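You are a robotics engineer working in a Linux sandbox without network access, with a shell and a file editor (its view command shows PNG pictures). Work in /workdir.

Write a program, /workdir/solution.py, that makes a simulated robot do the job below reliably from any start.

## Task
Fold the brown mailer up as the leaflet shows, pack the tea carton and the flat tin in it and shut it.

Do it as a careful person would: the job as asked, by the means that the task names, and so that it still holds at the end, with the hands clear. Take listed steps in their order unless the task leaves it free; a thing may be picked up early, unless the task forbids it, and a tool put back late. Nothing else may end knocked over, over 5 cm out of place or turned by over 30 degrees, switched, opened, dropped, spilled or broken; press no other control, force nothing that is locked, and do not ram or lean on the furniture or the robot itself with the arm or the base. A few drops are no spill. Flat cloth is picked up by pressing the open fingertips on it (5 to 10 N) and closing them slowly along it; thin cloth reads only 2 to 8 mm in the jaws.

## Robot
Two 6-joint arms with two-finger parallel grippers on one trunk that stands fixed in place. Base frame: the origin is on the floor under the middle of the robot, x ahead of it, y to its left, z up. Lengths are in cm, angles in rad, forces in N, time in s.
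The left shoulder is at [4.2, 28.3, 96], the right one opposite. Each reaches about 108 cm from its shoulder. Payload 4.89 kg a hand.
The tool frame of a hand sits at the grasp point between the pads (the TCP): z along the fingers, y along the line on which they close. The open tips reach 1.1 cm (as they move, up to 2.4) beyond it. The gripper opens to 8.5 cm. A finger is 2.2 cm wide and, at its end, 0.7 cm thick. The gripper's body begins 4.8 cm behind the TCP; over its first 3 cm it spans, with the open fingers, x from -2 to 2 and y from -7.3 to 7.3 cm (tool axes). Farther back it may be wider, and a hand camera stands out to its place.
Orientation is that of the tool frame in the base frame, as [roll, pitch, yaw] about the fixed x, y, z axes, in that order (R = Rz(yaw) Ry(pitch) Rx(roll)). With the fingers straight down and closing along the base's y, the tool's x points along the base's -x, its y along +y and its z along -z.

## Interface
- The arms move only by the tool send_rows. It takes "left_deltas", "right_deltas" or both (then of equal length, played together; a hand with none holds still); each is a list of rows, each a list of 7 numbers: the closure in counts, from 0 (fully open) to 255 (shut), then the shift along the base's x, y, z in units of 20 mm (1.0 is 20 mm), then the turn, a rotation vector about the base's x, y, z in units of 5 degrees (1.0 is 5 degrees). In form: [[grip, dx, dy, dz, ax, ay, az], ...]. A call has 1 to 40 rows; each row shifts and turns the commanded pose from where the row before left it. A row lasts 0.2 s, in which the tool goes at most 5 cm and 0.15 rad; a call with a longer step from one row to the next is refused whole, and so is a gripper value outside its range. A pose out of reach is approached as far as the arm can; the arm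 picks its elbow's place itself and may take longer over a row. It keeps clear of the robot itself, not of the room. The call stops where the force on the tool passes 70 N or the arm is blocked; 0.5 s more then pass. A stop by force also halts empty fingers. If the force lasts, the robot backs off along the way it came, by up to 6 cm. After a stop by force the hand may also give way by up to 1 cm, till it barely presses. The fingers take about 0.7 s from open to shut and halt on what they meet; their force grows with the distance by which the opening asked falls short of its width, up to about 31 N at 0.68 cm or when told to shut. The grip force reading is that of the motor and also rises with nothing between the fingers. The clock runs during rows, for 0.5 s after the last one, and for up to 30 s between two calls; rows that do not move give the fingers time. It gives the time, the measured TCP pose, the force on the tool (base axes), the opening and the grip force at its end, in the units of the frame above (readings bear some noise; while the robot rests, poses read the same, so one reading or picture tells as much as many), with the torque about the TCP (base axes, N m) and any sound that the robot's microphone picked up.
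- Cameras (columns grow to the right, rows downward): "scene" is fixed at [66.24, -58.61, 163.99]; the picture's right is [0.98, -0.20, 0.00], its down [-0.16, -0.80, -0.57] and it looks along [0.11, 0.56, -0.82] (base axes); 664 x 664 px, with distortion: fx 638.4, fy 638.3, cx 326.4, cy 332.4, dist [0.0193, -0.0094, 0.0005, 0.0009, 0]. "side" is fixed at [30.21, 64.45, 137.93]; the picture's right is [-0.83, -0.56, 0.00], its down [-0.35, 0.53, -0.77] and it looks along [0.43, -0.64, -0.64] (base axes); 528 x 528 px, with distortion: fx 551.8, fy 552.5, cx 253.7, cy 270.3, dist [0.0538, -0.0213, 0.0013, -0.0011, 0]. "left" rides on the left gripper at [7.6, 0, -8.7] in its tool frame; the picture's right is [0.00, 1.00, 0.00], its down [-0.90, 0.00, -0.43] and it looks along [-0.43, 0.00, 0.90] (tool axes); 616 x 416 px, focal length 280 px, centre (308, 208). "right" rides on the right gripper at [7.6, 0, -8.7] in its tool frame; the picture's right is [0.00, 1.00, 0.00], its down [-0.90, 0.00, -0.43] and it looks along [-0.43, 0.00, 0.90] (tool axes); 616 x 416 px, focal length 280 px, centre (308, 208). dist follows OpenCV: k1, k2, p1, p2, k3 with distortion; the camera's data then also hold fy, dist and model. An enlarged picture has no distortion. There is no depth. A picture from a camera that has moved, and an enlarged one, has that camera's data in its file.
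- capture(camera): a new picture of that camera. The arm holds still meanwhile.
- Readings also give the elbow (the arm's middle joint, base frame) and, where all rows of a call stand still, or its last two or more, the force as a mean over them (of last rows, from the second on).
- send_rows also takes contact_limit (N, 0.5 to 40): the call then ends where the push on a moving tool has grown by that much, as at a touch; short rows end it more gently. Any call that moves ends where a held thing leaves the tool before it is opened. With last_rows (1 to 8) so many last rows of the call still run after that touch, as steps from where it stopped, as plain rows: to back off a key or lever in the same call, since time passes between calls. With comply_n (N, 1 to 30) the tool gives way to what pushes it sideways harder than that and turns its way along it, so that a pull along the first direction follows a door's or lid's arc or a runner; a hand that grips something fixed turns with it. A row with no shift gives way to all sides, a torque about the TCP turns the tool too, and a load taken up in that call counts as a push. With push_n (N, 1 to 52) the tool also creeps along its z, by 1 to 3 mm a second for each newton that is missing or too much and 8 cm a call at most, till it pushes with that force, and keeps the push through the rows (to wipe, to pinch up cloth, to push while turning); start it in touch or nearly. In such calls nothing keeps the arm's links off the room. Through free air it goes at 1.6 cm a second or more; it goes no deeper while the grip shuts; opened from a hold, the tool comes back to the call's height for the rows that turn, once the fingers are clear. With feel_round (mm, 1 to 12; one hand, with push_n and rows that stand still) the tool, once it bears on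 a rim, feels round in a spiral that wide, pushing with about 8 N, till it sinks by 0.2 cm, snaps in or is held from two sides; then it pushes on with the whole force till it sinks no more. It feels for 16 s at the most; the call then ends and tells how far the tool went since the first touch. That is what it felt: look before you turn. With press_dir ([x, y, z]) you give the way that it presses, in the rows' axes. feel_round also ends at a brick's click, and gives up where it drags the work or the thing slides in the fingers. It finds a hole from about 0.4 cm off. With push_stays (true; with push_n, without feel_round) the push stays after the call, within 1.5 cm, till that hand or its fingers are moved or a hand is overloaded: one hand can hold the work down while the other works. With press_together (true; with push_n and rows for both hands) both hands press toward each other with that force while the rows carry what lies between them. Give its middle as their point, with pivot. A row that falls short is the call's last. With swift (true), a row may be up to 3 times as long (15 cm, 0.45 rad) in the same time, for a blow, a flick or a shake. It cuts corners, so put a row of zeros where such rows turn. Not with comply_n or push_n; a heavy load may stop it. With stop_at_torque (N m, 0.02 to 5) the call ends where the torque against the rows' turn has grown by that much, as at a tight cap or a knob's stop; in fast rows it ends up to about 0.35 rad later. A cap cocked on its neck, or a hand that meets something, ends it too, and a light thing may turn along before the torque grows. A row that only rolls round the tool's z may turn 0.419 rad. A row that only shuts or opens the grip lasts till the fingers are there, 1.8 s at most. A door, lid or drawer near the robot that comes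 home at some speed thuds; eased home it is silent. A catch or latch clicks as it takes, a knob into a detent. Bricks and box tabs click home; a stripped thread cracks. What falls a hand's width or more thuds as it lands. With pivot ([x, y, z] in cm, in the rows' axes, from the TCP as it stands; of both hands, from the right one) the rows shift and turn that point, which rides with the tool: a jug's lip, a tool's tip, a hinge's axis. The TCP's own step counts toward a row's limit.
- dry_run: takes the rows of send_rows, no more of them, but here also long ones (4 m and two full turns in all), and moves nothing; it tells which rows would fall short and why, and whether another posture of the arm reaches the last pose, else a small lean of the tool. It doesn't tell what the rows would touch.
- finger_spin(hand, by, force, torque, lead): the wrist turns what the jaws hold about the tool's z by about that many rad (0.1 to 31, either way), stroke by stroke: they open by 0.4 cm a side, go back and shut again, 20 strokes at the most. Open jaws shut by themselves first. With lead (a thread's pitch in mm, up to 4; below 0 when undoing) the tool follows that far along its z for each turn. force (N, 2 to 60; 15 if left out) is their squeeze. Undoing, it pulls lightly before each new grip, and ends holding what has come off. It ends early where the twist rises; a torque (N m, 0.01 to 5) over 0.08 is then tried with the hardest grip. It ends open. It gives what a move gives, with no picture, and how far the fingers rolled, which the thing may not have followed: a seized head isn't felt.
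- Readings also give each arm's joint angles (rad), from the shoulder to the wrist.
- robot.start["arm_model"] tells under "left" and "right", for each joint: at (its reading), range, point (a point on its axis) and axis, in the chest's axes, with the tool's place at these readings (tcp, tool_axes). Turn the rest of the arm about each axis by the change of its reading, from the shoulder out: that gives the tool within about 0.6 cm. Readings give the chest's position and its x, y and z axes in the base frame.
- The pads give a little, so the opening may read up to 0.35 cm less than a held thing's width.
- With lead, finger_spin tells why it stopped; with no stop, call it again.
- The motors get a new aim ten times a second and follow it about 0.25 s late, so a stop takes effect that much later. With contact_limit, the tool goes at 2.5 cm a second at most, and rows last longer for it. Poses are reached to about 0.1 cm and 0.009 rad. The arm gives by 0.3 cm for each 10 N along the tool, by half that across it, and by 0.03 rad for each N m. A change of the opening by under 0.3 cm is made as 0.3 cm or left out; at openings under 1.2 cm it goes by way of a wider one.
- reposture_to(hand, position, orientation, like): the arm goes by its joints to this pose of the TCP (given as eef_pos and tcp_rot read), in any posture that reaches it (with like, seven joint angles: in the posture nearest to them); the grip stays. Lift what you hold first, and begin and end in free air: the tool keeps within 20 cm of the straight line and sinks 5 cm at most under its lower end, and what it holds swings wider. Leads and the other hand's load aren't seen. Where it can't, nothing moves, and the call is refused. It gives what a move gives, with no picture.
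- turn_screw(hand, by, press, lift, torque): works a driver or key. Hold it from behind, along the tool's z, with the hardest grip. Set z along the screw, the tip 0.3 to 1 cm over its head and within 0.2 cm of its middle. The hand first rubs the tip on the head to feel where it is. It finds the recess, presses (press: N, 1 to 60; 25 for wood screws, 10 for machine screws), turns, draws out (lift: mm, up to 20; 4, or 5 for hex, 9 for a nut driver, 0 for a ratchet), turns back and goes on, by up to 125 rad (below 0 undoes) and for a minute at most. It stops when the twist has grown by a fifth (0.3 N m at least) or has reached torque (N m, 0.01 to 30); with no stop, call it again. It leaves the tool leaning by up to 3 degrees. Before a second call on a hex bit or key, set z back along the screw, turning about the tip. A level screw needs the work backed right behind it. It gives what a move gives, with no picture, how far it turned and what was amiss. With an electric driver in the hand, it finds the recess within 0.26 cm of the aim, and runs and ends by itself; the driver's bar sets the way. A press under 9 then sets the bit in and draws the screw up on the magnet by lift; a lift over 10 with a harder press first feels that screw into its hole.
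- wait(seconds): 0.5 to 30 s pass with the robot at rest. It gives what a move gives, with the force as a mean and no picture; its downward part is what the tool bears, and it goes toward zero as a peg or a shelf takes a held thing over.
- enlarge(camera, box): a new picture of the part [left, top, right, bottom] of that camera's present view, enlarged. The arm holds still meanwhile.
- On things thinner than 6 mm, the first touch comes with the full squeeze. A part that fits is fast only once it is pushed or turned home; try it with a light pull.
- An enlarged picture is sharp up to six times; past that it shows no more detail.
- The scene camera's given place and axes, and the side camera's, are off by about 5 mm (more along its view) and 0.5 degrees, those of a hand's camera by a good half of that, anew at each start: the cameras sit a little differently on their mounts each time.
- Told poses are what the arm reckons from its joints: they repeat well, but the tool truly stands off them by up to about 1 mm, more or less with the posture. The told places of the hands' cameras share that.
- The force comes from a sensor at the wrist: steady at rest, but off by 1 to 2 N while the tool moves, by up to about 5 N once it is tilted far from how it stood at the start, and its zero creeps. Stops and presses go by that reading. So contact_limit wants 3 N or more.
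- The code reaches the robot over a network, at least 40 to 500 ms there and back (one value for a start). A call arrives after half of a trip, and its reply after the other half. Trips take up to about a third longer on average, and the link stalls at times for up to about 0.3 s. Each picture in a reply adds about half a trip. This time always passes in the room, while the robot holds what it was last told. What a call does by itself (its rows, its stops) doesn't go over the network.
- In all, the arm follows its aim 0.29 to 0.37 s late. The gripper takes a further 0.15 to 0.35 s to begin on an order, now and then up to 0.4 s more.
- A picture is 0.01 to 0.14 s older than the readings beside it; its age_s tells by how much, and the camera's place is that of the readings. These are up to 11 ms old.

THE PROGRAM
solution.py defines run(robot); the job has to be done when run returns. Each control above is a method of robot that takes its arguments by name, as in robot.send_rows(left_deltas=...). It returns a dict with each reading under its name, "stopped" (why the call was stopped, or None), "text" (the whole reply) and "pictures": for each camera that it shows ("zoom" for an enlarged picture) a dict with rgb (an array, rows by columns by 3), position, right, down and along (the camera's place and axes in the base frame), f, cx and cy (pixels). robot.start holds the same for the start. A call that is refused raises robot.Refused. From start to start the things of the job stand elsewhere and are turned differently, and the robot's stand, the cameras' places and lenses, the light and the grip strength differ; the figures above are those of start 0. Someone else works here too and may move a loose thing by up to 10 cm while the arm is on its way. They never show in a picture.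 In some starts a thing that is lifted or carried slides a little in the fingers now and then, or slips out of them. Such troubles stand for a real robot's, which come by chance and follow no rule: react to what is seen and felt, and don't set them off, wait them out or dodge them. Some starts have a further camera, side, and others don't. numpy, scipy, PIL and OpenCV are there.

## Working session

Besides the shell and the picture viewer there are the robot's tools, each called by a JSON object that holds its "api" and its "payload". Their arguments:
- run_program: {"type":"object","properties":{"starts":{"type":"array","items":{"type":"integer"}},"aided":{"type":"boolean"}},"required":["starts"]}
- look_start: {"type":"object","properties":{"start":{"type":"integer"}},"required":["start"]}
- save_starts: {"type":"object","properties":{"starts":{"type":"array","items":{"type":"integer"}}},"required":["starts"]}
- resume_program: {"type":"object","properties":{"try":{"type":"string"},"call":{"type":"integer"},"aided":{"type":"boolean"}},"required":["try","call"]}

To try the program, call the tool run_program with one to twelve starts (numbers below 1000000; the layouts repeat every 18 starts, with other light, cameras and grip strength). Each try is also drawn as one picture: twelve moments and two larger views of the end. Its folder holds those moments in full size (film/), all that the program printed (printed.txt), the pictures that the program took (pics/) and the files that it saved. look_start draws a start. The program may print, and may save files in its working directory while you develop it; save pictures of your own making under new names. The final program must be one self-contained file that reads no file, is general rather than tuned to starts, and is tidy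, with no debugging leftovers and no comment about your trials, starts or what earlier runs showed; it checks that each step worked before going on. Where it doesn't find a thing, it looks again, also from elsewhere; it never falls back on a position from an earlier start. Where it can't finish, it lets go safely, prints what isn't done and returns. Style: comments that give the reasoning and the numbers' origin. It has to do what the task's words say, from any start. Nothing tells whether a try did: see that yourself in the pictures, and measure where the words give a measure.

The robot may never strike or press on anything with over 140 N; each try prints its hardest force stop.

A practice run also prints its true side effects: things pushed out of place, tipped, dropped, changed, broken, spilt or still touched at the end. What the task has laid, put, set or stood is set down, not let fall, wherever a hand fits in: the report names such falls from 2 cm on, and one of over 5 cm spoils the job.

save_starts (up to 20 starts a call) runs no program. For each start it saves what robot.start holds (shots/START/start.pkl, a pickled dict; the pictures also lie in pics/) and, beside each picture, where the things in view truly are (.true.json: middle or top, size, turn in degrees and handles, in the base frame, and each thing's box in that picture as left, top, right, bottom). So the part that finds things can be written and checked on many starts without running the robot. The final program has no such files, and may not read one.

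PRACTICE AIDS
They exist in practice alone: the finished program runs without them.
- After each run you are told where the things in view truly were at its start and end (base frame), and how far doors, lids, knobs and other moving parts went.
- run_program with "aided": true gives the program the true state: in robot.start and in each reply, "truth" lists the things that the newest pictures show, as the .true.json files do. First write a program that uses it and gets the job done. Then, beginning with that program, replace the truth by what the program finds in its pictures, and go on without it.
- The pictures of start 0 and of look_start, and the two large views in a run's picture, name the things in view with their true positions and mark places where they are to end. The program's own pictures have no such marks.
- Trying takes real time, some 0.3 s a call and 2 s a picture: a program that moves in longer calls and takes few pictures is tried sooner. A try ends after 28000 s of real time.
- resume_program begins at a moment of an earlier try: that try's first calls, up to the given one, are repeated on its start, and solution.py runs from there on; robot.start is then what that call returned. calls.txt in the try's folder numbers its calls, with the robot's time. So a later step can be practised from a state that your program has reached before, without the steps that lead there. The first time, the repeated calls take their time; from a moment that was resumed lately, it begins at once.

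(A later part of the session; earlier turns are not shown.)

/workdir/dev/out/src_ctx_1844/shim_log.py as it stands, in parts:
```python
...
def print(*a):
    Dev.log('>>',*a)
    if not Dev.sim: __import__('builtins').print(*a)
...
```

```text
truly, at the start (base frame, cm): brown mailer middle [34.8, -1.6, 74.1], turned -58.0 degrees; tea carton middle [34.4, 35.1, 75.0], turned -79.0 degrees; brown mailer inside top [35.1, -1.4, 74.3], turned -58.0 degrees; flat tin middle [37.5, -28.0, 74.9], turned 96.0 degrees; mailer leaflet middle [74.2, 9.0, 87.3], turned -87.0 degrees; brown mailer tuck flap middle [56.4, 11.7, 74.1], turned to -0.0 degrees (shut 90.0, open 0.0); brown mailer lid middle [49.4, 7.4, 74.1], turned to -0.0 degrees (shut 90.0, open 0.0); brown mailer left lid wing middle [44.0, 16.2, 74.1], turned to 0.0 degrees (shut 90.0, open 0.0); brown mailer right inner wall middle [44.8, -17.9, 74.1], turned to 0.0 degrees (shut 90.0, open 0.0); brown mailer right lid wing middle [54.9, -1.3, 74.1], turned to 0.0 degrees (shut 90.0, open 0.0); brown mailer back wall middle [42.2, 3.0, 74.1], turned to -0.0 degrees (shut 90.0, open 0.0); brown mailer right back ear middle [47.9, -6.7, 74.1], turned to 0.0 degrees (shut 90.0, open 0.0); brown mailer left back ear middle [36.2, 12.4, 74.1], turned to 0.0 degrees (shut 90.0, open 0.0); brown mailer right outer wall middle [41.2, -12.1, 74.1], turned to -0.0 degrees (shut 90.0, open 0.0)
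truly, at the end (base frame, cm): brown mailer middle [44.6, 3.3, 74.1], turned -89.0 degrees; tea carton middle [44.8, 4.2, 75.3], turned 92.0 degrees; brown mailer inside top [45.0, 3.3, 74.3], turned -89.0 degrees; flat tin middle [45.1, 3.6, 77.2], turned 1.0 degrees; brown mailer left wall top middle [44.5, 12.0, 80.5], turned to 89.0 degrees (shut 90.0, open 0.0); brown mailer left outer wall middle [44.5, 12.4, 77.3], turned to 89.6 degrees (shut 90.0, open 0.0); brown mailer left back ear middle [47.6, 12.1, 77.1], turned to 89.5 degrees (shut 90.0, open 0.0); brown mailer left lid wing middle [44.7, 11.1, 77.9], turned to 91.9 degrees (shut 90.0, open 0.0); brown mailer left inner wall middle [44.5, 11.6, 77.4], turned to 90.3 degrees (shut 90.0, open 0.0); brown mailer left front ear middle [41.4, 12.0, 77.2], turned to 89.5 degrees (shut 90.0, open 0.0); brown mailer right wall top middle [44.7, -5.5, 80.4], turned to 92.1 degrees (shut 90.0, open 0.0); brown mailer right outer wall middle [44.7, -5.8, 77.3], turned to 89.6 degrees (shut 90.0, open 0.0); brown mailer right inner wall middle [44.7, -5.1, 77.3], turned to 87.3 degrees (shut 90.0, open 0.0); brown mailer lid middle [44.7, 3.3, 80.2], turned to 91.3 degrees (shut 90.0, open 0.0); brown mailer right lid wing middle [44.8, -4.6, 77.9], turned to 92.0 degrees (shut 90.0, open 0.0); brown mailer back wall middle [50.1, 3.3, 77.3], turned to 91.1 degrees (shut 90.0, open 0.0)
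truly, parts that move: brown mailer tuck flap turns from 90 (shut) to 0 (open) degrees: -0 at the start, -0 to 106.7 on the way, 88.2 at the end; brown mailer lid turns from 90 (shut) to 0 (open) degrees: -0 at the start, -4.8 to 91.3 on the way, 91.3 at the end; brown mailer left lid wing turns from 90 (shut) to 0 (open) degrees: 0 at the start, 0 to 158.8 on the way, 91.9 at the end; brown mailer right inner wall turns from 90 (shut) to 0 (open) degrees: 0 at the start, 0 to 109.5 on the way, 87.3 at the end; brown mailer right lid wing turns from 90 (shut) to 0 (open) degrees: 0 at the start, 0 to 161.1 on the way, 92 at the end; brown mailer back wall turns from 90 (shut) to 0 (open) degrees: -0 at the start, -0 to 148.5 on the way, 91.1 at the end; brown mailer right back ear turns from 90 (shut) to 0 (open) degrees: 0 at the start, -29.2 to 149.9 on the way, 89.5 at the end; brown mailer left back ear turns from 90 (shut) to 0 (open) degrees: 0 at the start, -29.2 to 150 on the way, 89.5 at the end
The mailer is folded, packed and shut.

start 2031: the program ran to its end; ended at 780 s after 315 calls; force stops 0; side effects: none; picture: runs/035_start2031/film.png
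truly, at the start (base frame, cm): brown mailer middle [60.3, -3.0, 74.1], turned -99.0 degrees; tea carton middle [66.2, 34.7, 75.0], turned -158.0 degrees; brown mailer inside top [60.7, -3.1, 74.3], turned -99.0 degrees; flat tin middle [62.1, -36.3, 74.9], turned 176.0 degrees; brown mailer left inner wall middle [63.3, 15.9, 74.1], turned to 0.0 degrees (shut 90.0, open 0.0); brown mailer left wall top middle [62.8, 12.5, 74.1], turned to 0.0 degrees (shut 90.0, open 0.0); brown mailer right inner wall middle [57.2, -22.0, 74.1], turned to 0.0 degrees (shut 90.0, open 0.0); brown mailer left outer wall middle [62.2, 9.0, 74.1], turned to -0.0 degrees (shut 90.0, open 0.0); brown mailer right wall top middle [57.8, -18.6, 74.1], turned to 0.0 degrees (shut 90.0, open 0.0); brown mailer left back ear middle [70.5, 6.6, 74.1], turned to 0.0 degrees (shut 90.0, open 0.0); brown mailer left front ear middle [53.6, 9.4, 74.1], turned to -0.0 degrees (shut 90.0, open 0.0); brown mailer right outer wall middle [58.3, -15.1, 74.1], turned to -0.0 degrees (shut 90.0, open 0.0); brown mailer right back ear middle [66.9, -15.5, 74.1], turned to 0.0 degrees (shut 90.0, open 0.0); brown mailer left lid wing middle [79.0, 4.3, 74.1], turned to 0.0 degrees (shut 90.0, open 0.0); brown mailer right front ear middle [50.0, -12.7, 74.1], turned to -0.0 degrees (shut 90.0, open 0.0); brown mailer right lid wing middle [75.7, -15.9, 74.1], turned to 0.0 degrees (shut 90.0, open 0.0)
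truly, at the end (base frame, cm): brown mailer middle [58.4, -0.3, 74.1], turned -92.0 degrees; tea carton middle [58.8, 0.8, 75.3], turned 89.0 degrees; brown mailer inside top [58.8, -0.3, 74.3], turned -92.0 degrees; flat tin middle [59.1, -0.2, 77.2], turned 178.0 degrees; brown mailer right wall top middle [58.1, -9.1, 80.5], turned to 89.6 degrees (shut 90.0, open 0.0); brown mailer left wall top middle [58.7, 8.5, 80.5], turned to 87.9 degrees (shut 90.0, open 0.0); brown mailer right outer wall middle [58.1, -9.4, 77.3], turned to 89.6 degrees (shut 90.0, open 0.0); brown mailer right back ear middle [61.1, -9.2, 77.1], turned to 89.5 degrees (shut 90.0, open 0.0); brown mailer left outer wall middle [58.8, 8.8, 77.3], turned to 89.6 degrees (shut 90.0, open 0.0); brown mailer right lid wing middle [58.2, -8.2, 77.9], turned to 90.1 degrees (shut 90.0, open 0.0); brown mailer right inner wall middle [58.1, -8.7, 77.4], turned to 89.8 degrees (shut 90.0, open 0.0); brown mailer left back ear middle [61.8, 8.3, 77.1], turned to 89.5 degrees (shut 90.0, open 0.0); brown mailer left inner wall middle [58.7, 8.1, 77.4], turned to 91.4 degrees (shut 90.0, open 0.0); brown mailer left front ear middle [55.6, 8.6, 77.2], turned to 89.5 degrees (shut 90.0, open 0.0); brown mailer right front ear middle [55.0, -8.9, 77.2], turned to 89.5 degrees (shut 90.0, open 0.0); brown mailer left lid wing middle [58.8, 7.4, 77.9], turned to 94.6 degrees (shut 90.0, open 0.0)
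truly, parts that move: brown mailer left inner wall turns from 90 (shut) to 0 (open) degrees: 0 at the start, 0 to 109.8 on the way, 91.4 at the end; brown mailer left wall top turns from 90 (shut) to 0 (open) degrees: 0 at the start, -0.4 to 99.1 on the way, 87.9 at the end; brown mailer right inner wall turns from 90 (shut) to 0 (open) degrees: 0 at the start, 0 to 108.2 on the way, 89.8 at the end; brown mailer left outer wall turns from 90 (shut) to 0 (open) degrees: -0 at the start, -0.1 to 90.4 on the way, 89.6 at the end; brown mailer right wall top turns from 90 (shut) to 0 (open) degrees: 0 at the start, -0.4 to 99.4 on the way, 89.6 at the end; brown mailer left back ear turns from 90 (shut) to 0 (open) degrees: 0 at the start, -28.2 to 152.6 on the way, 89.5 at the end; brown mailer left front ear turns from 90 (shut) to 0 (open) degrees: -0 at the start, -36.1 to 143.3 on the way, 89.5 at the end; brown mailer right outer wall turns from 90 (shut) to 0 (open) degrees: -0 at the start, -0.2 to 90.4 on the way, 89.6 at the end
fold_wing: the left wing is at 85 degrees
The mailer is folded, packed and shut.

start 3047: the program ran to its end; ended at 708 s after 329 calls; force stops 0; side effects: none; picture: runs/035_start3047/film.png
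truly, at the start (base frame, cm): brown mailer middle [37.6, -0.9, 74.1], turned -61.0 degrees; tea carton middle [37.8, 32.9, 75.0], turned 33.0 degrees; brown mailer inside top [38.0, -0.7, 74.3], turned -61.0 degrees; flat tin middle [42.1, -40.8, 74.9], turned 17.0 degrees; mailer leaflet middle [79.1, 1.4, 87.3], turned -84.0 degrees; brown mailer tuck flap middle [60.0, 11.2, 74.1], turned to -0.0 degrees (shut 90.0, open 0.0); brown mailer left lid wing middle [47.9, 16.3, 74.1], turned to 0.0 degrees (shut 90.0, open 0.0); brown mailer lid middle [52.8, 7.3, 74.1], turned to -0.0 degrees (shut 90.0, open 0.0); brown mailer right inner wall middle [46.8, -17.8, 74.1], turned to 0.0 degrees (shut 90.0, open 0.0); brown mailer right wall top middle [45.1, -14.8, 74.1], turned to 0.0 degrees (shut 90.0, open 0.0); green t-shirt middle [61.7, 50.3, 77.7], its own corners (two of the hem, then the upper outer ends) [[60.7, 41.9, 74.2], [58.9, 51.0, 74.2], [71.8, 51.9, 74.1], [54.2, 44.5, 74.1]], the middle of its top edge [68.6, 59.1, 74.7], 17% lying open; brown mailer right lid wing middle [57.7, -1.7, 74.1], turned to 0.0 degrees (shut 90.0, open 0.0); brown mailer left back ear middle [39.8, 13.0, 74.1], turned to 0.0 degrees (shut 90.0, open 0.0); brown mailer back wall middle [45.3, 3.2, 74.1], turned to -0.0 degrees (shut 90.0, open 0.0); brown mailer right outer wall middle [43.5, -11.7, 74.1], turned to -0.0 degrees (shut 90.0, open 0.0); brown mailer right back ear middle [50.5, -6.7, 74.1], turned to 0.0 degrees (shut 90.0, open 0.0)
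truly, at the end (base frame, cm): brown mailer middle [46.8, -0.3, 74.1], turned -89.0 degrees; tea carton middle [46.9, 0.6, 75.3], turned 92.0 degrees; brown mailer inside top [47.2, -0.3, 74.3], turned -89.0 degrees; flat tin middle [47.4, 0.1, 77.2], turned 1.0 degrees; brown mailer right wall top middle [47.0, -9.1, 80.5], turned to 87.7 degrees (shut 90.0, open 0.0); brown mailer left wall top middle [46.7, 8.4, 80.4], turned to 90.5 degrees (shut 90.0, open 0.0); green t-shirt middle [61.7, 50.3, 77.7], its own corners (two of the hem, then the upper outer ends) [[60.7, 41.9, 74.2], [58.9, 51.0, 74.2], [71.8, 51.9, 74.1], [54.2, 44.5, 74.1]], the middle of its top edge [68.6, 59.1, 74.7], 17% lying open; brown mailer right outer wall middle [47.0, -9.4, 77.3], turned to 89.6 degrees (shut 90.0, open 0.0); brown mailer right back ear middle [50.0, -9.0, 77.1], turned to 89.5 degrees (shut 90.0, open 0.0); brown mailer left outer wall middle [46.7, 8.8, 77.3], turned to 89.6 degrees (shut 90.0, open 0.0); brown mailer right inner wall middle [47.0, -8.7, 77.4], turned to 91.7 degrees (shut 90.0, open 0.0); brown mailer left back ear middle [49.8, 8.5, 77.1], turned to 89.5 degrees (shut 90.0, open 0.0); brown mailer right lid wing middle [47.1, -8.2, 77.9], turned to 91.8 degrees (shut 90.0, open 0.0); brown mailer right front ear middle [43.8, -9.1, 77.2], turned to 89.5 degrees (shut 90.0, open 0.0); brown mailer left lid wing middle [46.8, 7.6, 77.9], turned to 89.7 degrees (shut 90.0, open 0.0); brown mailer left inner wall middle [46.7, 8.1, 77.3], turned to 88.9 degrees (shut 90.0, open 0.0)
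truly, parts that move: brown mailer tuck flap turns from 90 (shut) to 0 (open) degrees: -0 at the start, -0 to 111.9 on the way, 88.2 at the end; brown mailer left lid wing turns from 90 (shut) to 0 (open) degrees: 0 at the start, 0 to 156.3 on the way, 89.7 at the end; brown mailer lid turns from 90 (shut) to 0 (open) degrees: -0 at the start, -4.2 to 91.4 on the way, 91.3 at the end; brown mailer right inner wall turns from 90 (shut) to 0 (open) degrees: 0 at the start, 0 to 109.3 on the way, 91.7 at the end; brown mailer right wall top turns from 90 (shut) to 0 (open) degrees: 0 at the start, -0.5 to 99 on the way, 87.7 at the end; brown mailer right lid wing turns from 90 (shut) to 0 (open) degrees: 0 at the start, 0 to 159.7 on the way, 91.8 at the end; brown mailer left back ear turns from 90 (shut) to 0 (open) degrees: 0 at the start, -41.5 to 151.9 on the way, 89.5 at the end; brown mailer back wall turns from 90 (shut) to 0 (open) degrees: -0 at the start, -0 to 151.5 on the way, 91.1 at the end
lay_tin: the jaws are empty
The mailer is folded, packed and shut.

start 4111: the program ran to its end; ended at 788 s after 329 calls; force stops 0; side effects: none; picture: runs/035_start4111/film.png
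truly, at the start (base frame, cm): brown mailer middle [37.8, 2.3, 74.1], turned -123.0 degrees; tea carton middle [41.7, 30.8, 75.0], turned -50.0 degrees; brown mailer inside top [38.2, 2.1, 74.3], turned -123.0 degrees; flat tin middle [39.9, -29.5, 74.9], turned -163.0 degrees; brown mailer left inner wall middle [48.4, 18.3, 74.1], turned to 0.0 degrees (shut 90.0, open 0.0); brown mailer left wall top middle [46.5, 15.4, 74.1], turned to 0.0 degrees (shut 90.0, open 0.0); mailer leaflet middle [80.9, 9.4, 87.3], turned -89.0 degrees; brown mailer tuck flap middle [59.1, -11.7, 74.1], turned to -0.0 degrees (shut 90.0, open 0.0); brown mailer left outer wall middle [44.6, 12.5, 74.1], turned to -0.0 degrees (shut 90.0, open 0.0); brown mailer left back ear middle [51.1, 6.9, 74.1], turned to 0.0 degrees (shut 90.0, open 0.0); brown mailer right lid wing middle [46.7, -15.8, 74.1], turned to 0.0 degrees (shut 90.0, open 0.0); brown mailer lid middle [52.3, -7.2, 74.1], turned to -0.0 degrees (shut 90.0, open 0.0); green t-shirt middle [61.7, 60.2, 77.7], its own corners (two of the hem, then the upper outer ends) [[60.7, 51.9, 74.2], [58.9, 60.9, 74.2], [71.8, 61.9, 74.1], [54.2, 54.5, 74.1]], the middle of its top edge [68.6, 69.0, 74.7], 17% lying open; brown mailer left front ear middle [36.8, 16.3, 74.1], turned to -0.0 degrees (shut 90.0, open 0.0); brown mailer left lid wing middle [57.9, 1.4, 74.1], turned to 0.0 degrees (shut 90.0, open 0.0); brown mailer right back ear middle [38.9, -11.8, 74.1], turned to 0.0 degrees (shut 90.0, open 0.0)
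truly, at the end (base frame, cm): brown mailer middle [47.6, -0.1, 74.1], turned -92.0 degrees; tea carton middle [48.0, 0.6, 75.3], turned -90.0 degrees; brown mailer inside top [48.0, -0.1, 74.3], turned -92.0 degrees; flat tin middle [48.3, 0.0, 77.2], turned 180.0 degrees; brown mailer right wall top middle [47.4, -8.9, 80.4], turned to 90.7 degrees (shut 90.0, open 0.0); brown mailer left wall top middle [47.8, 8.6, 80.5], turned to 88.2 degrees (shut 90.0, open 0.0); brown mailer right outer wall middle [47.4, -9.2, 77.3], turned to 89.6 degrees (shut 90.0, open 0.0); brown mailer right back ear middle [50.4, -9.0, 77.1], turned to 89.5 degrees (shut 90.0, open 0.0); brown mailer left outer wall middle [47.8, 9.0, 77.3], turned to 89.6 degrees (shut 90.0, open 0.0); brown mailer left back ear middle [50.9, 8.5, 77.1], turned to 89.5 degrees (shut 90.0, open 0.0); brown mailer right lid wing middle [47.5, -8.0, 77.9], turned to 91.0 degrees (shut 90.0, open 0.0); brown mailer right inner wall middle [47.4, -8.5, 77.3], turned to 88.6 degrees (shut 90.0, open 0.0); brown mailer left lid wing middle [47.9, 7.8, 77.9], turned to 89.9 degrees (shut 90.0, open 0.0); brown mailer left inner wall middle [47.8, 8.3, 77.4], turned to 91.2 degrees (shut 90.0, open 0.0); brown mailer right front ear middle [44.2, -8.8, 77.2], turned to 89.5 degrees (shut 90.0, open 0.0); brown mailer left front ear middle [44.7, 8.7, 77.2], turned to 89.5 degrees (shut 90.0, open 0.0)
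truly, parts that move: brown mailer left inner wall turns from 90 (shut) to 0 (open) degrees: 0 at the start, 0 to 110.3 on the way, 91.2 at the end; brown mailer left wall top turns from 90 (shut) to 0 (open) degrees: 0 at the start, -0.5 to 99.3 on the way, 88.2 at the end; brown mailer tuck flap turns from 90 (shut) to 0 (open) degrees: -0 at the start, -0 to 111.6 on the way, 88.2 at the end; brown mailer left outer wall turns from 90 (shut) to 0 (open) degrees: -0 at the start, -0 to 90.4 on the way, 89.6 at the end; brown mailer left back ear turns from 90 (shut) to 0 (open) degrees: 0 at the start, -31.3 to 151.7 on the way, 89.5 at the end; brown mailer right lid wing turns from 90 (shut) to 0 (open) degrees: 0 at the start, 0 to 160.2 on the way, 91 at the end; brown mailer lid turns from 90 (shut) to 0 (open) degrees: -0 at the start, -5.1 to 91.4 on the way, 91.4 at the end; brown mailer left front ear turns from 90 (shut) to 0 (open) degrees: -0 at the start, -33.7 to 145.4 on the way, 89.5 at the end
lay_tea: the jaws are empty
The mailer is folded, packed and shut.

start 5230: the program ran to its end; ended at 669 s after 307 calls; force stops 0; side effects: none; picture: runs/035_start5230/film.png
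truly, at the start (base frame, cm): brown mailer middle [44.9, -6.5, 74.1], turned -63.0 degrees; tea carton middle [42.6, 29.5, 75.0], turned -48.0 degrees; brown mailer inside top [45.3, -6.4, 74.3], turned -63.0 degrees; flat tin middle [47.2, -34.6, 74.9], turned -121.0 degrees; brown mailer left lid wing middle [55.7, 10.4, 74.1], turned to 0.0 degrees (shut 90.0, open 0.0); brown mailer tuck flap middle [67.6, 4.9, 74.1], turned to -0.0 degrees (shut 90.0, open 0.0); brown mailer lid middle [60.3, 1.3, 74.1], turned to -0.0 degrees (shut 90.0, open 0.0); brown mailer right inner wall middle [53.6, -23.6, 74.1], turned to 0.0 degrees (shut 90.0, open 0.0); mailer leaflet middle [85.9, -2.2, 87.3], turned -83.0 degrees; brown mailer right wall top middle [52.0, -20.6, 74.1], turned to 0.0 degrees (shut 90.0, open 0.0); brown mailer left back ear middle [47.5, 7.3, 74.1], turned to 0.0 degrees (shut 90.0, open 0.0); brown mailer right outer wall middle [50.5, -17.5, 74.1], turned to -0.0 degrees (shut 90.0, open 0.0); brown mailer right back ear middle [57.6, -12.7, 74.1], turned to 0.0 degrees (shut 90.0, open 0.0); brown mailer back wall middle [52.7, -2.6, 74.1], turned to -0.0 degrees (shut 90.0, open 0.0); brown mailer right front ear middle [42.3, -20.4, 74.1], turned to -0.0 degrees (shut 90.0, open 0.0); brown mailer right lid wing middle [65.0, -7.9, 74.1], turned to 0.0 degrees (shut 90.0, open 0.0)
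truly, at the end (base frame, cm): brown mailer middle [54.7, -1.8, 74.1], turned -90.0 degrees; tea carton middle [54.9, -1.1, 75.3], turned -88.0 degrees; brown mailer inside top [55.1, -1.8, 74.3], turned -90.0 degrees; flat tin middle [55.3, -1.6, 77.2], turned -179.0 degrees; brown mailer right wall top middle [54.8, -10.6, 80.4], turned to 90.8 degrees (shut 90.0, open 0.0); brown mailer right outer wall middle [54.8, -10.9, 77.3], turned to 89.6 degrees (shut 90.0, open 0.0); brown mailer right back ear middle [57.8, -10.6, 77.1], turned to 89.5 degrees (shut 90.0, open 0.0); brown mailer right inner wall middle [54.8, -10.2, 77.3], turned to 88.6 degrees (shut 90.0, open 0.0); brown mailer right lid wing middle [54.9, -9.7, 77.9], turned to 92.4 degrees (shut 90.0, open 0.0); brown mailer right front ear middle [51.7, -10.6, 77.2], turned to 89.5 degrees (shut 90.0, open 0.0); brown mailer left wall top middle [54.7, 6.9, 80.4], turned to 90.6 degrees (shut 90.0, open 0.0); brown mailer left outer wall middle [54.7, 7.3, 77.3], turned to 89.6 degrees (shut 90.0, open 0.0); brown mailer left back ear middle [57.7, 6.9, 77.1], turned to 89.5 degrees (shut 90.0, open 0.0); brown mailer left inner wall middle [54.7, 6.5, 77.3], turned to 88.7 degrees (shut 90.0, open 0.0); brown mailer left lid wing middle [54.8, 6.0, 77.9], turned to 91.5 degrees (shut 90.0, open 0.0); green t-shirt middle [66.7, 55.3, 77.7], its own corners (two of the hem, then the upper outer ends) [[65.7, 46.9, 74.2], [63.9, 56.0, 74.2], [76.8, 56.9, 74.1], [59.2, 49.5, 74.1]], the middle of its top edge [73.6, 64.1, 74.7], 17% lying open
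truly, parts that move: brown mailer left lid wing turns from 90 (shut) to 0 (open) degrees: 0 at the start, 0 to 159 on the way, 91.5 at the end; brown mailer tuck flap turns from 90 (shut) to 0 (open) degrees: -0 at the start, -0 to 109.6 on the way, 88.3 at the end; brown mailer lid turns from 90 (shut) to 0 (open) degrees: -0 at the start, -4.4 to 91.3 on the way, 91.3 at the end; brown mailer right inner wall turns from 90 (shut) to 0 (open) degrees: 0 at the start, 0 to 108.9 on the way, 88.6 at the end; brown mailer right wall top turns from 90 (shut) to 0 (open) degrees: 0 at the start, -0.5 to 99.2 on the way, 90.8 at the end; brown mailer left back ear turns from 90 (shut) to 0 (open) degrees: 0 at the start, -31.8 to 147.6 on the way, 89.5 at the end; brown mailer right outer wall turns from 90 (shut) to 0 (open) degrees: -0 at the start, -0 to 90.4 on the way, 89.6 at the end; brown mailer right back ear turns from 90 (shut) to 0 (open) degrees: 0 at the start, -31.8 to 151 on the way, 89.5 at the end
The mailer is folded, packed and shut.

start 6389: the program ran to its end; ended at 671 s after 305 calls; force stops 0; side effects: none; picture: runs/035_start6389/film.png
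truly, at the start (base frame, cm): brown mailer middle [39.4, -8.7, 74.1], turned -94.0 degrees; tea carton middle [40.4, 21.2, 75.0], turned -5.0 degrees; brown mailer inside top [39.8, -8.7, 74.3], turned -94.0 degrees; flat tin middle [42.9, -38.5, 74.9], turned -167.0 degrees; mailer leaflet middle [80.5, -4.4, 87.3], turned -82.0 degrees; brown mailer left lid wing middle [57.3, 0.5, 74.1], turned to 0.0 degrees (shut 90.0, open 0.0); brown mailer left back ear middle [48.7, 1.9, 74.1], turned to 0.0 degrees (shut 90.0, open 0.0); brown mailer tuck flap middle [64.8, -10.3, 74.1], turned to -0.0 degrees (shut 90.0, open 0.0); brown mailer lid middle [56.7, -9.8, 74.1], turned to -0.0 degrees (shut 90.0, open 0.0); brown mailer back wall middle [48.1, -9.3, 74.1], turned to -0.0 degrees (shut 90.0, open 0.0); brown mailer left inner wall middle [40.7, 10.4, 74.1], turned to 0.0 degrees (shut 90.0, open 0.0); brown mailer left wall top middle [40.4, 7.0, 74.1], turned to 0.0 degrees (shut 90.0, open 0.0); brown mailer left outer wall middle [40.2, 3.5, 74.1], turned to -0.0 degrees (shut 90.0, open 0.0); brown mailer right lid wing middle [56.0, -20.0, 74.1], turned to 0.0 degrees (shut 90.0, open 0.0); brown mailer right back ear middle [47.3, -20.4, 74.1], turned to 0.0 degrees (shut 90.0, open 0.0); brown mailer left front ear middle [31.6, 3.0, 74.1], turned to -0.0 degrees (shut 90.0, open 0.0)
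truly, at the end (base frame, cm): brown mailer middle [49.0, -8.4, 74.1], turned -90.0 degrees; tea carton middle [48.9, -7.5, 75.3], turned -88.0 degrees; brown mailer inside top [49.4, -8.4, 74.3], turned -90.0 degrees; flat tin middle [49.5, -8.5, 77.2], turned -179.0 degrees; brown mailer right wall top middle [49.0, -17.2, 80.5], turned to 89.0 degrees (shut 90.0, open 0.0); brown mailer right outer wall middle [49.0, -17.5, 77.3], turned to 89.6 degrees (shut 90.0, open 0.0); brown mailer right lid wing middle [49.2, -16.4, 77.9], turned to 89.1 degrees (shut 90.0, open 0.0); brown mailer right inner wall middle [49.0, -16.8, 77.4], turned to 90.3 degrees (shut 90.0, open 0.0); brown mailer lid middle [49.0, -8.4, 80.2], turned to 91.4 degrees (shut 90.0, open 0.0); green t-shirt middle [61.7, 50.2, 77.7], its own corners (two of the hem, then the upper outer ends) [[60.7, 41.9, 74.2], [58.9, 50.9, 74.2], [71.8, 51.9, 74.1], [54.2, 44.5, 74.1]], the middle of its top edge [68.6, 59.0, 74.7], 17% lying open; brown mailer back wall middle [54.5, -8.4, 77.3], turned to 91.1 degrees (shut 90.0, open 0.0); brown mailer tuck flap middle [43.7, -8.5, 77.2], turned to 88.2 degrees (shut 90.0, open 0.0); brown mailer front wall middle [43.4, -8.5, 77.3], turned to 89.3 degrees (shut 90.0, open 0.0); brown mailer left wall top middle [49.0, 0.3, 80.5], turned to 89.8 degrees (shut 90.0, open 0.0); brown mailer left lid wing middle [49.1, -0.5, 77.9], turned to 89.1 degrees (shut 90.0, open 0.0); brown mailer left outer wall middle [48.9, 0.7, 77.3], turned to 89.6 degrees (shut 90.0, open 0.0)
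truly, parts that move: brown mailer left lid wing turns from 90 (shut) to 0 (open) degrees: 0 at the start, 0 to 155.1 on the way, 89.1 at the end; brown mailer left back ear turns from 90 (shut) to 0 (open) degrees: 0 at the start, -32.6 to 151 on the way, 89.5 at the end; brown mailer tuck flap turns from 90 (shut) to 0 (open) degrees: -0 at the start, -0 to 110.4 on the way, 88.2 at the end; brown mailer lid turns from 90 (shut) to 0 (open) degrees: -0 at the start, -3 to 91.4 on the way, 91.4 at the end; brown mailer back wall turns from 90 (shut) to 0 (open) degrees: -0 at the start, -0 to 149.3 on the way, 91.1 at the end; brown mailer left inner wall turns from 90 (shut) to 0 (open) degrees: 0 at the start, 0 to 109.3 on the way, 89.6 at the end; brown mailer left wall top turns from 90 (shut) to 0 (open) degrees: 0 at the start, -0.4 to 98.9 on the way, 89.8 at the end; brown mailer left outer wall turns from 90 (shut) to 0 (open) degrees: -0 at the start, -0 to 90.4 on the way, 89.6 at the end
The mailer is folded, packed and shut.

start 7402: the program ran to its end; ended at 815 s after 326 calls; force stops 0; side effects: none; picture: runs/035_start7402/film.png
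truly, at the start (base frame, cm): brown mailer middle [54.2, 1.5, 74.1], turned -108.0 degrees; tea carton middle [55.9, 32.2, 75.0], turned -52.0 degrees; brown mailer inside top [54.5, 1.4, 74.3], turned -108.0 degrees; flat tin middle [56.4, -32.9, 74.9], turned -126.0 degrees; brown mailer left inner wall middle [60.1, 19.7, 74.1], turned to 0.0 degrees (shut 90.0, open 0.0); brown mailer left wall top middle [59.1, 16.5, 74.1], turned to 0.0 degrees (shut 90.0, open 0.0); brown mailer left outer wall middle [58.0, 13.2, 74.1], turned to -0.0 degrees (shut 90.0, open 0.0); brown mailer right lid wing middle [67.4, -13.6, 74.1], turned to 0.0 degrees (shut 90.0, open 0.0); brown mailer left back ear middle [65.8, 9.5, 74.1], turned to 0.0 degrees (shut 90.0, open 0.0); brown mailer left front ear middle [49.5, 14.8, 74.1], turned to -0.0 degrees (shut 90.0, open 0.0); brown mailer right back ear middle [58.8, -11.8, 74.1], turned to 0.0 degrees (shut 90.0, open 0.0); brown mailer right inner wall middle [48.2, -16.7, 74.1], turned to 0.0 degrees (shut 90.0, open 0.0); brown mailer left lid wing middle [73.8, 5.9, 74.1], turned to 0.0 degrees (shut 90.0, open 0.0); brown mailer right wall top middle [49.3, -13.4, 74.1], turned to 0.0 degrees (shut 90.0, open 0.0); brown mailer tuck flap middle [78.3, -6.4, 74.1], turned to -0.0 degrees (shut 90.0, open 0.0); brown mailer right outer wall middle [50.4, -10.1, 74.1], turned to -0.0 degrees (shut 90.0, open 0.0)
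truly, at the end (base frame, cm): brown mailer middle [52.8, -1.2, 74.1], turned -92.0 degrees; tea carton middle [53.2, -0.1, 75.3], turned -91.0 degrees; brown mailer inside top [53.2, -1.2, 74.3], turned -92.0 degrees; flat tin middle [53.7, -1.0, 77.2], turned 177.0 degrees; brown mailer right wall top middle [52.5, -10.0, 80.4], turned to 90.8 degrees (shut 90.0, open 0.0); brown mailer right back ear middle [55.5, -10.1, 77.1], turned to 89.5 degrees (shut 90.0, open 0.0); brown mailer right outer wall middle [52.4, -10.3, 77.3], turned to 89.6 degrees (shut 90.0, open 0.0); brown mailer left wall top middle [53.2, 7.6, 80.5], turned to 89.3 degrees (shut 90.0, open 0.0); brown mailer right lid wing middle [52.6, -9.1, 77.9], turned to 91.5 degrees (shut 90.0, open 0.0); brown mailer right inner wall middle [52.5, -9.6, 77.3], turned to 88.6 degrees (shut 90.0, open 0.0); brown mailer right front ear middle [49.3, -9.8, 77.2], turned to 89.5 degrees (shut 90.0, open 0.0); brown mailer left outer wall middle [53.2, 7.9, 77.3], turned to 89.6 degrees (shut 90.0, open 0.0); brown mailer left back ear middle [56.2, 7.4, 77.1], turned to 89.5 degrees (shut 90.0, open 0.0); brown mailer left inner wall middle [53.2, 7.2, 77.4], turned to 90.0 degrees (shut 90.0, open 0.0); brown mailer left lid wing middle [53.3, 6.7, 77.9], turned to 91.3 degrees (shut 90.0, open 0.0); brown mailer left front ear middle [50.1, 7.7, 77.2], turned to 89.5 degrees (shut 90.0, open 0.0)
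truly, parts that move: brown mailer left inner wall turns from 90 (shut) to 0 (open) degrees: 0 at the start, 0 to 108.6 on the way, 90 at the end; brown mailer left wall top turns from 90 (shut) to 0 (open) degrees: 0 at the start, -0.4 to 99 on the way, 89.3 at the end; brown mailer left outer wall turns from 90 (shut) to 0 (open) degrees: -0 at the start, -0.1 to 90.1 on the way, 89.6 at the end; brown mailer right lid wing turns from 90 (shut) to 0 (open) degrees: 0 at the start, 0 to 158 on the way, 91.5 at the end; brown mailer left back ear turns from 90 (shut) to 0 (open) degrees: 0 at the start, -37.5 to 152.4 on the way, 89.5 at the end; brown mailer left front ear turns from 90 (shut) to 0 (open) degrees: -0 at the start, -33.7 to 145.5 on the way, 89.5 at the end; brown mailer right back ear turns from 90 (shut) to 0 (open) degrees: 0 at the start, -37.5 to 149.5 on the way, 89.5 at the end; brown mailer right inner wall turns from 90 (shut) to 0 (open) degrees: 0 at the start, 0 to 108.8 on the way, 88.6 at the end
lay_tin: the jaws are empty
The mailer is folded, packed and shut.
```

```bash
cd /workdir; cat > dev/packsheet.py <<'E'
import cv2, numpy as np, sys, glob, os
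def sheet(paths,out,cols=6,size=(308,208)):
    ims=[]
    for p in paths:
        im=cv2.resize(cv2.imread(p),size,interpolation=cv2.INTER_AREA); cv2.putText(im,p.split('/')[1].split('start')[1]+' '+p.split('/')[-1][:-4],(3,14),0,0.45,(0,255,255),1); ims.append(im)
    while len(ims)%cols: ims.append(np.zeros_like(ims[0]))
    cv2.imwrite(out,np.vstack([np.hstack(ims[i:i+cols]) for i in range(0,len(ims),cols)]))
if __name__=='__main__':
    paths=[]
    for a in sys.argv[2:]:
        run,lo,hi=a.split(':')
        ps=[p for p in sorted(glob.glob(f'runs/{run}/pics/*.png')) if int(lo)<=int(os.path.basename(p)[:3])<=int(hi)]
        paths+=ps
    print(len(paths)); sheet(paths,sys.argv[1])
E
python3 dev/packsheet.py dev/out/p1016.png 035_start1016:268:352; python3 dev/packsheet.py dev/out/p1012.png 035_start1012:272:322 035_start7402:270:320; ls runs/035_start1016/pics | grep png | tail -42 | tr '\n' ' '
```

```text
18
22
119_left.png 143_right.png 145_right.png 148_right.png 170_right.png 172_right.png 194_right.png 196_right.png 198_left.png 219_left.png 221_left.png 242_left.png 244_left.png 247_left.png 254_left.png 257_left.png 270_left.png 272_left.png 276_right.png 279_right.png 282_right.png 294_right.png 296_right.png 299_right.png 302_right.png 306_right.png 318_right.png 320_right.png 324_right.png 327_right.png 330_right.png 336_right.png 343_right.png 345_right.png 356_right.png 358_right.png 372_left.png 374_left.png 384_left.png 386_left.png 401_left.png 403_left.png 
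```

View /workdir/dev/out/p1016.png

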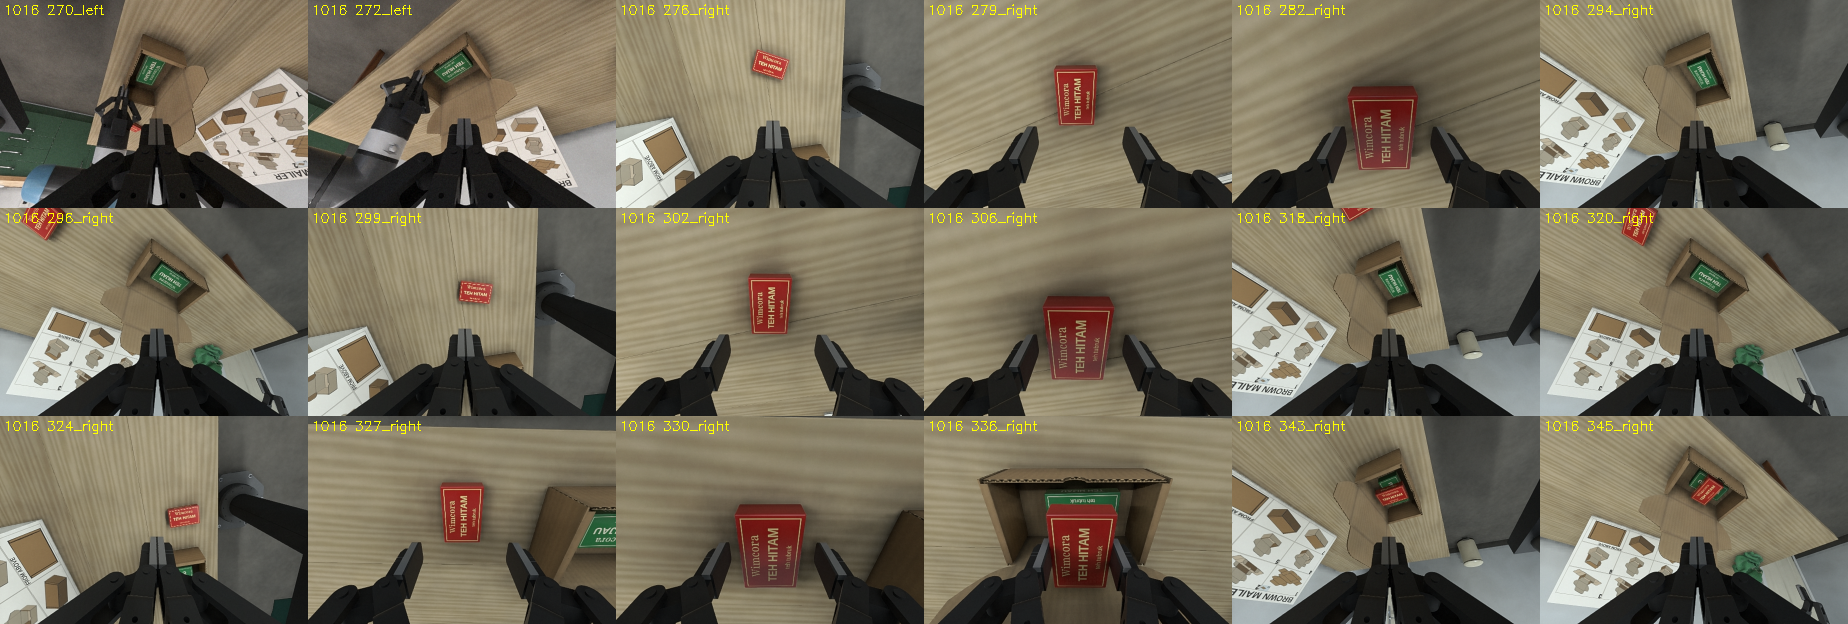

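View /workdir/dev/out/p1012.png

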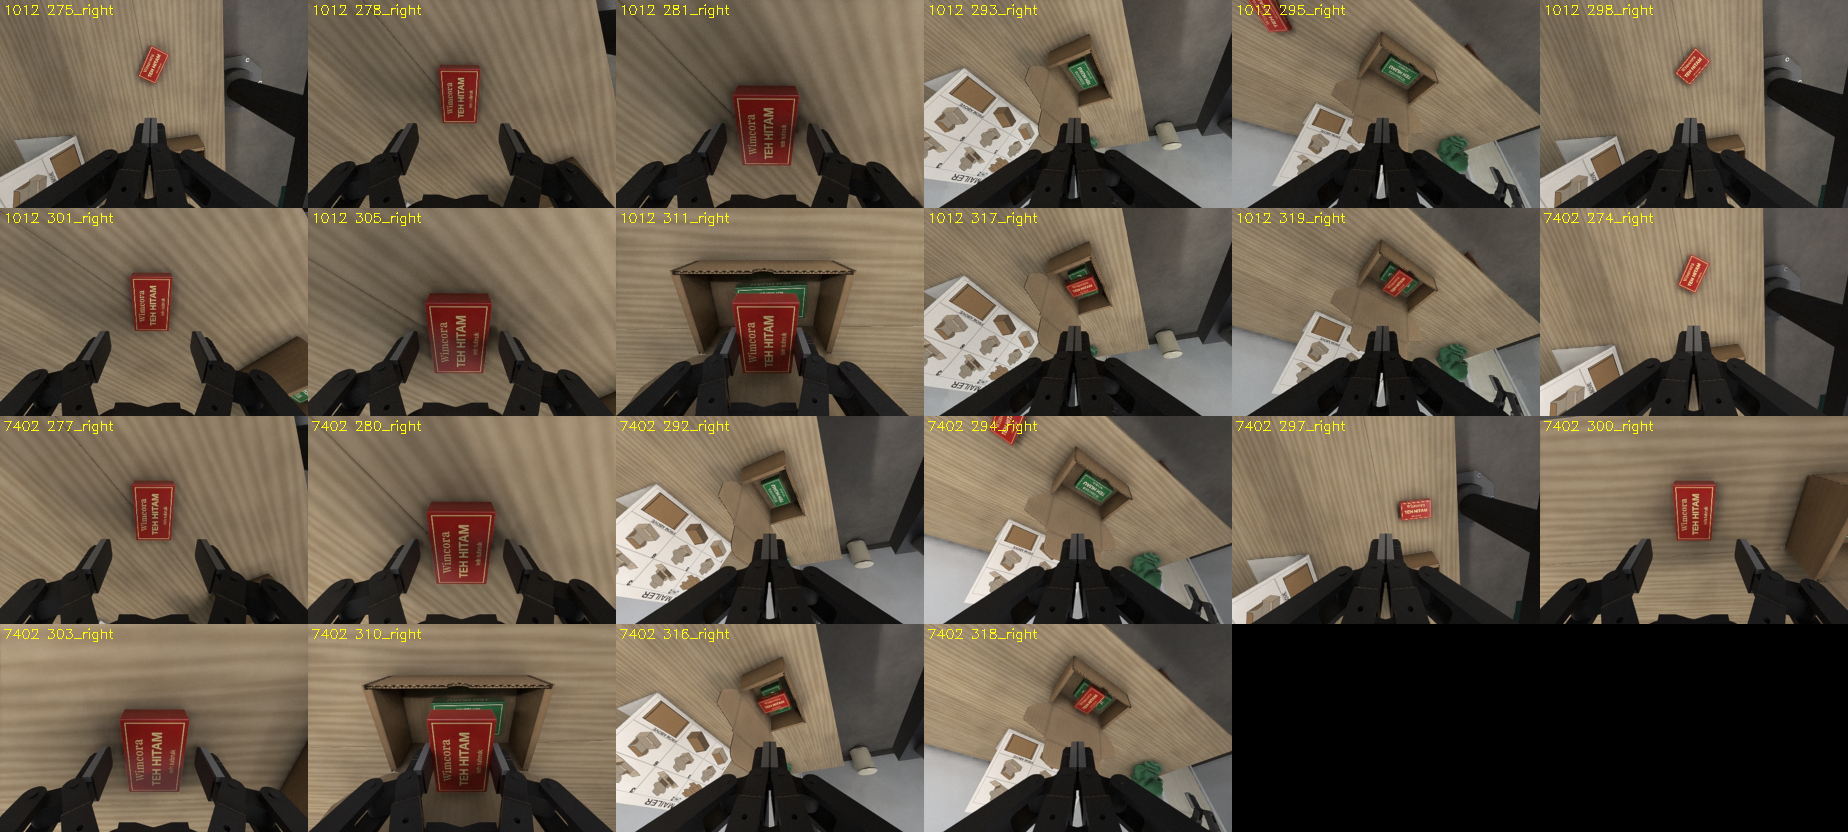

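```bash
cd /workdir; python3 - <<'E'
import re
for r in ['034_start1004','035_start1012','035_start1016','035_start3047','035_start4111','035_start7402','035_start1013','035_start1014']:
    L=[l.split() for l in open(f'runs/{r}/calls.txt')]
    L=[(int(l[0]),float(l[1]),l[3]) for l in L if l and l[0].isdigit()]
    print(r)
    idx=[i for i,l in enumerate(L) if l[2]=='dry_run']
    last=-99
    for i in idx:
        if i+1<len(L) and L[i+1][2]=='dry_run': continue
        seg=L[i:i+17]
        print('  ',seg[0][0],' '.join(f"{b[2][0]}{b[1]-a[1]:.1f}" for a,b in zip(seg,seg[1:])))
E
grep -l "jaws are empty" runs/*/printed.txt | tr '\n' ' '; ls runs | wc -l
```

```text
034_start1004
   231 s4.1 c0.2 s1.4 s2.8 c0.2 s1.8 s1.9 s1.2 s5.2 s2.9 s1.6 s2.6 s2.2 s2.0 c0.2 s1.8
   257 s2.1 c0.2 s1.4 s2.8 c0.2 s1.8 s2.4 s1.3 s1.8 s2.7 s3.8 s1.7 s2.0 s2.3 s1.6 s1.9
   281 s2.2 c0.2 s1.4 s2.8 c0.3 s1.9 s1.9 s1.3 s4.8 s2.8 c0.3 s3.4 s2.9 s1.9 s2.4 s2.7
035_start1012
   208 s2.4 c0.5 s1.7 s3.0 c0.4 s2.3 s2.2 s1.5 s3.4 s3.0 s4.0 s1.9 s2.2 s2.4 s1.9 s2.0
   232 s2.2 c0.5 s1.7 s3.0 c0.4 s2.1 s2.3 s1.4 s2.2 s2.3 s3.0 s3.5 s2.6 s1.6 s2.1 c0.4
   254 s2.7 c0.4 s1.7 s3.0 c0.4 s2.1 s2.5 s1.4 s3.0 s3.1 c0.4 s3.7 s3.0 s2.1 s2.6 s3.0
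035_start1016
   208 s2.1 c0.2 s1.5 s2.9 c0.3 s1.9 s2.1 s1.3 s3.1 s2.7 s3.9 s1.7 s2.0 s2.3 s1.7 s1.8
   232 s4.2 c0.2 s1.4 s2.9 c0.4 s1.8 s2.5 s1.3 s2.8 s1.4 s2.9 s3.4 s2.6 s1.5 s2.6 c0.2
   254 s3.9 c0.2 s1.5 s2.9 c0.2 s2.0 s2.9 s1.3 s2.3 s1.6 s2.3 s2.9 s3.4 s2.5 s1.5 s1.9
   277 s3.7 c0.3 s1.4 s2.9 c0.2 s2.0 s6.5 s1.3 s1.8 s2.9 c0.2 s3.4 s3.0 s1.9 s2.5 s2.7
035_start3047
   209 s3.5 c0.0 s1.2 s2.6 c0.1 s1.5 s1.9 s1.1 s4.3 s2.5 s3.6 s1.5 s1.9 s2.1 s1.5 s1.6
   233 s3.1 c0.0 s1.2 s2.7 c0.0 s1.6 s1.8 s1.2 s0.9 s3.3 s2.7 s3.0 s2.3 s1.3 s1.8 c0.1
   255 s3.3 c0.3 s1.1 s2.7 c0.1 s1.7 s2.1 s1.1 s3.0 s2.7 c0.1 s3.1 s2.8 s1.7 s2.3 s2.5
035_start4111
   206 s2.6 c0.2 s1.5 s3.0 c0.2 s2.1 s2.1 s1.4 s2.0 s2.5 s3.0 s1.6 s3.0 s2.2 s2.2 c0.3
   231 s2.4 c0.2 s1.5 s2.9 c0.3 s2.0 s2.1 s1.4 s3.2 s2.8 s3.9 s1.8 s1.9 s2.3 s1.8 s1.9
   255 s3.5 c0.3 s1.5 s2.9 c0.3 s1.8 s2.2 s1.5 s3.0 s3.0 c0.2 s3.5 s3.0 s2.0 s2.5 s2.8
035_start7402
   206 s2.6 c0.4 s1.6 s3.0 c0.3 s2.1 s2.2 s1.4 s3.4 s2.9 s4.0 s1.8 s1.8 s2.5 s1.8 s2.0
   230 s2.3 c0.3 s1.6 s3.0 c0.4 s2.4 s3.0 s1.4 s3.6 s1.2 s3.0 s3.5 s2.6 s1.6 s2.1 c0.3
   252 s3.8 c0.4 s1.6 s3.0 c0.3 s2.2 s6.7 s1.4 s1.6 s3.0 c0.4 s3.6 s3.0 s2.0 s2.6 s2.9
035_start1013
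   208 s4.7 c0.2 s1.4 s2.8 c0.2 s2.1 s2.0 s1.3 s4.4 s2.6 s3.9 s1.6 s2.0 s2.3 s1.6 s1.8
   232 s3.2 c0.2 s1.3 s2.9 c0.2 s1.7 s2.0 s1.3 s3.2 s2.9 c0.1 s3.4 s2.8 s1.8 s2.5 s2.6
035_start1014
   207 s1.8 c0.2 s1.3 s2.9 c0.1 s2.0 s2.0 s1.2 s2.7 s2.6 s3.8 s1.7 s1.8 s2.2 s1.7 s1.8
   231 s3.2 c0.2 s1.3 s2.8 c0.2 s1.8 s2.2 s1.2 s2.2 s3.0 c0.2 s3.3 s3.0 s1.9 s2.5 s2.6
runs/034_start1004/printed.txt runs/035_start1012/printed.txt runs/035_start1016/printed.txt runs/035_start3047/printed.txt runs/035_start4111/printed.txt runs/035_start7402/printed.txt 111
```

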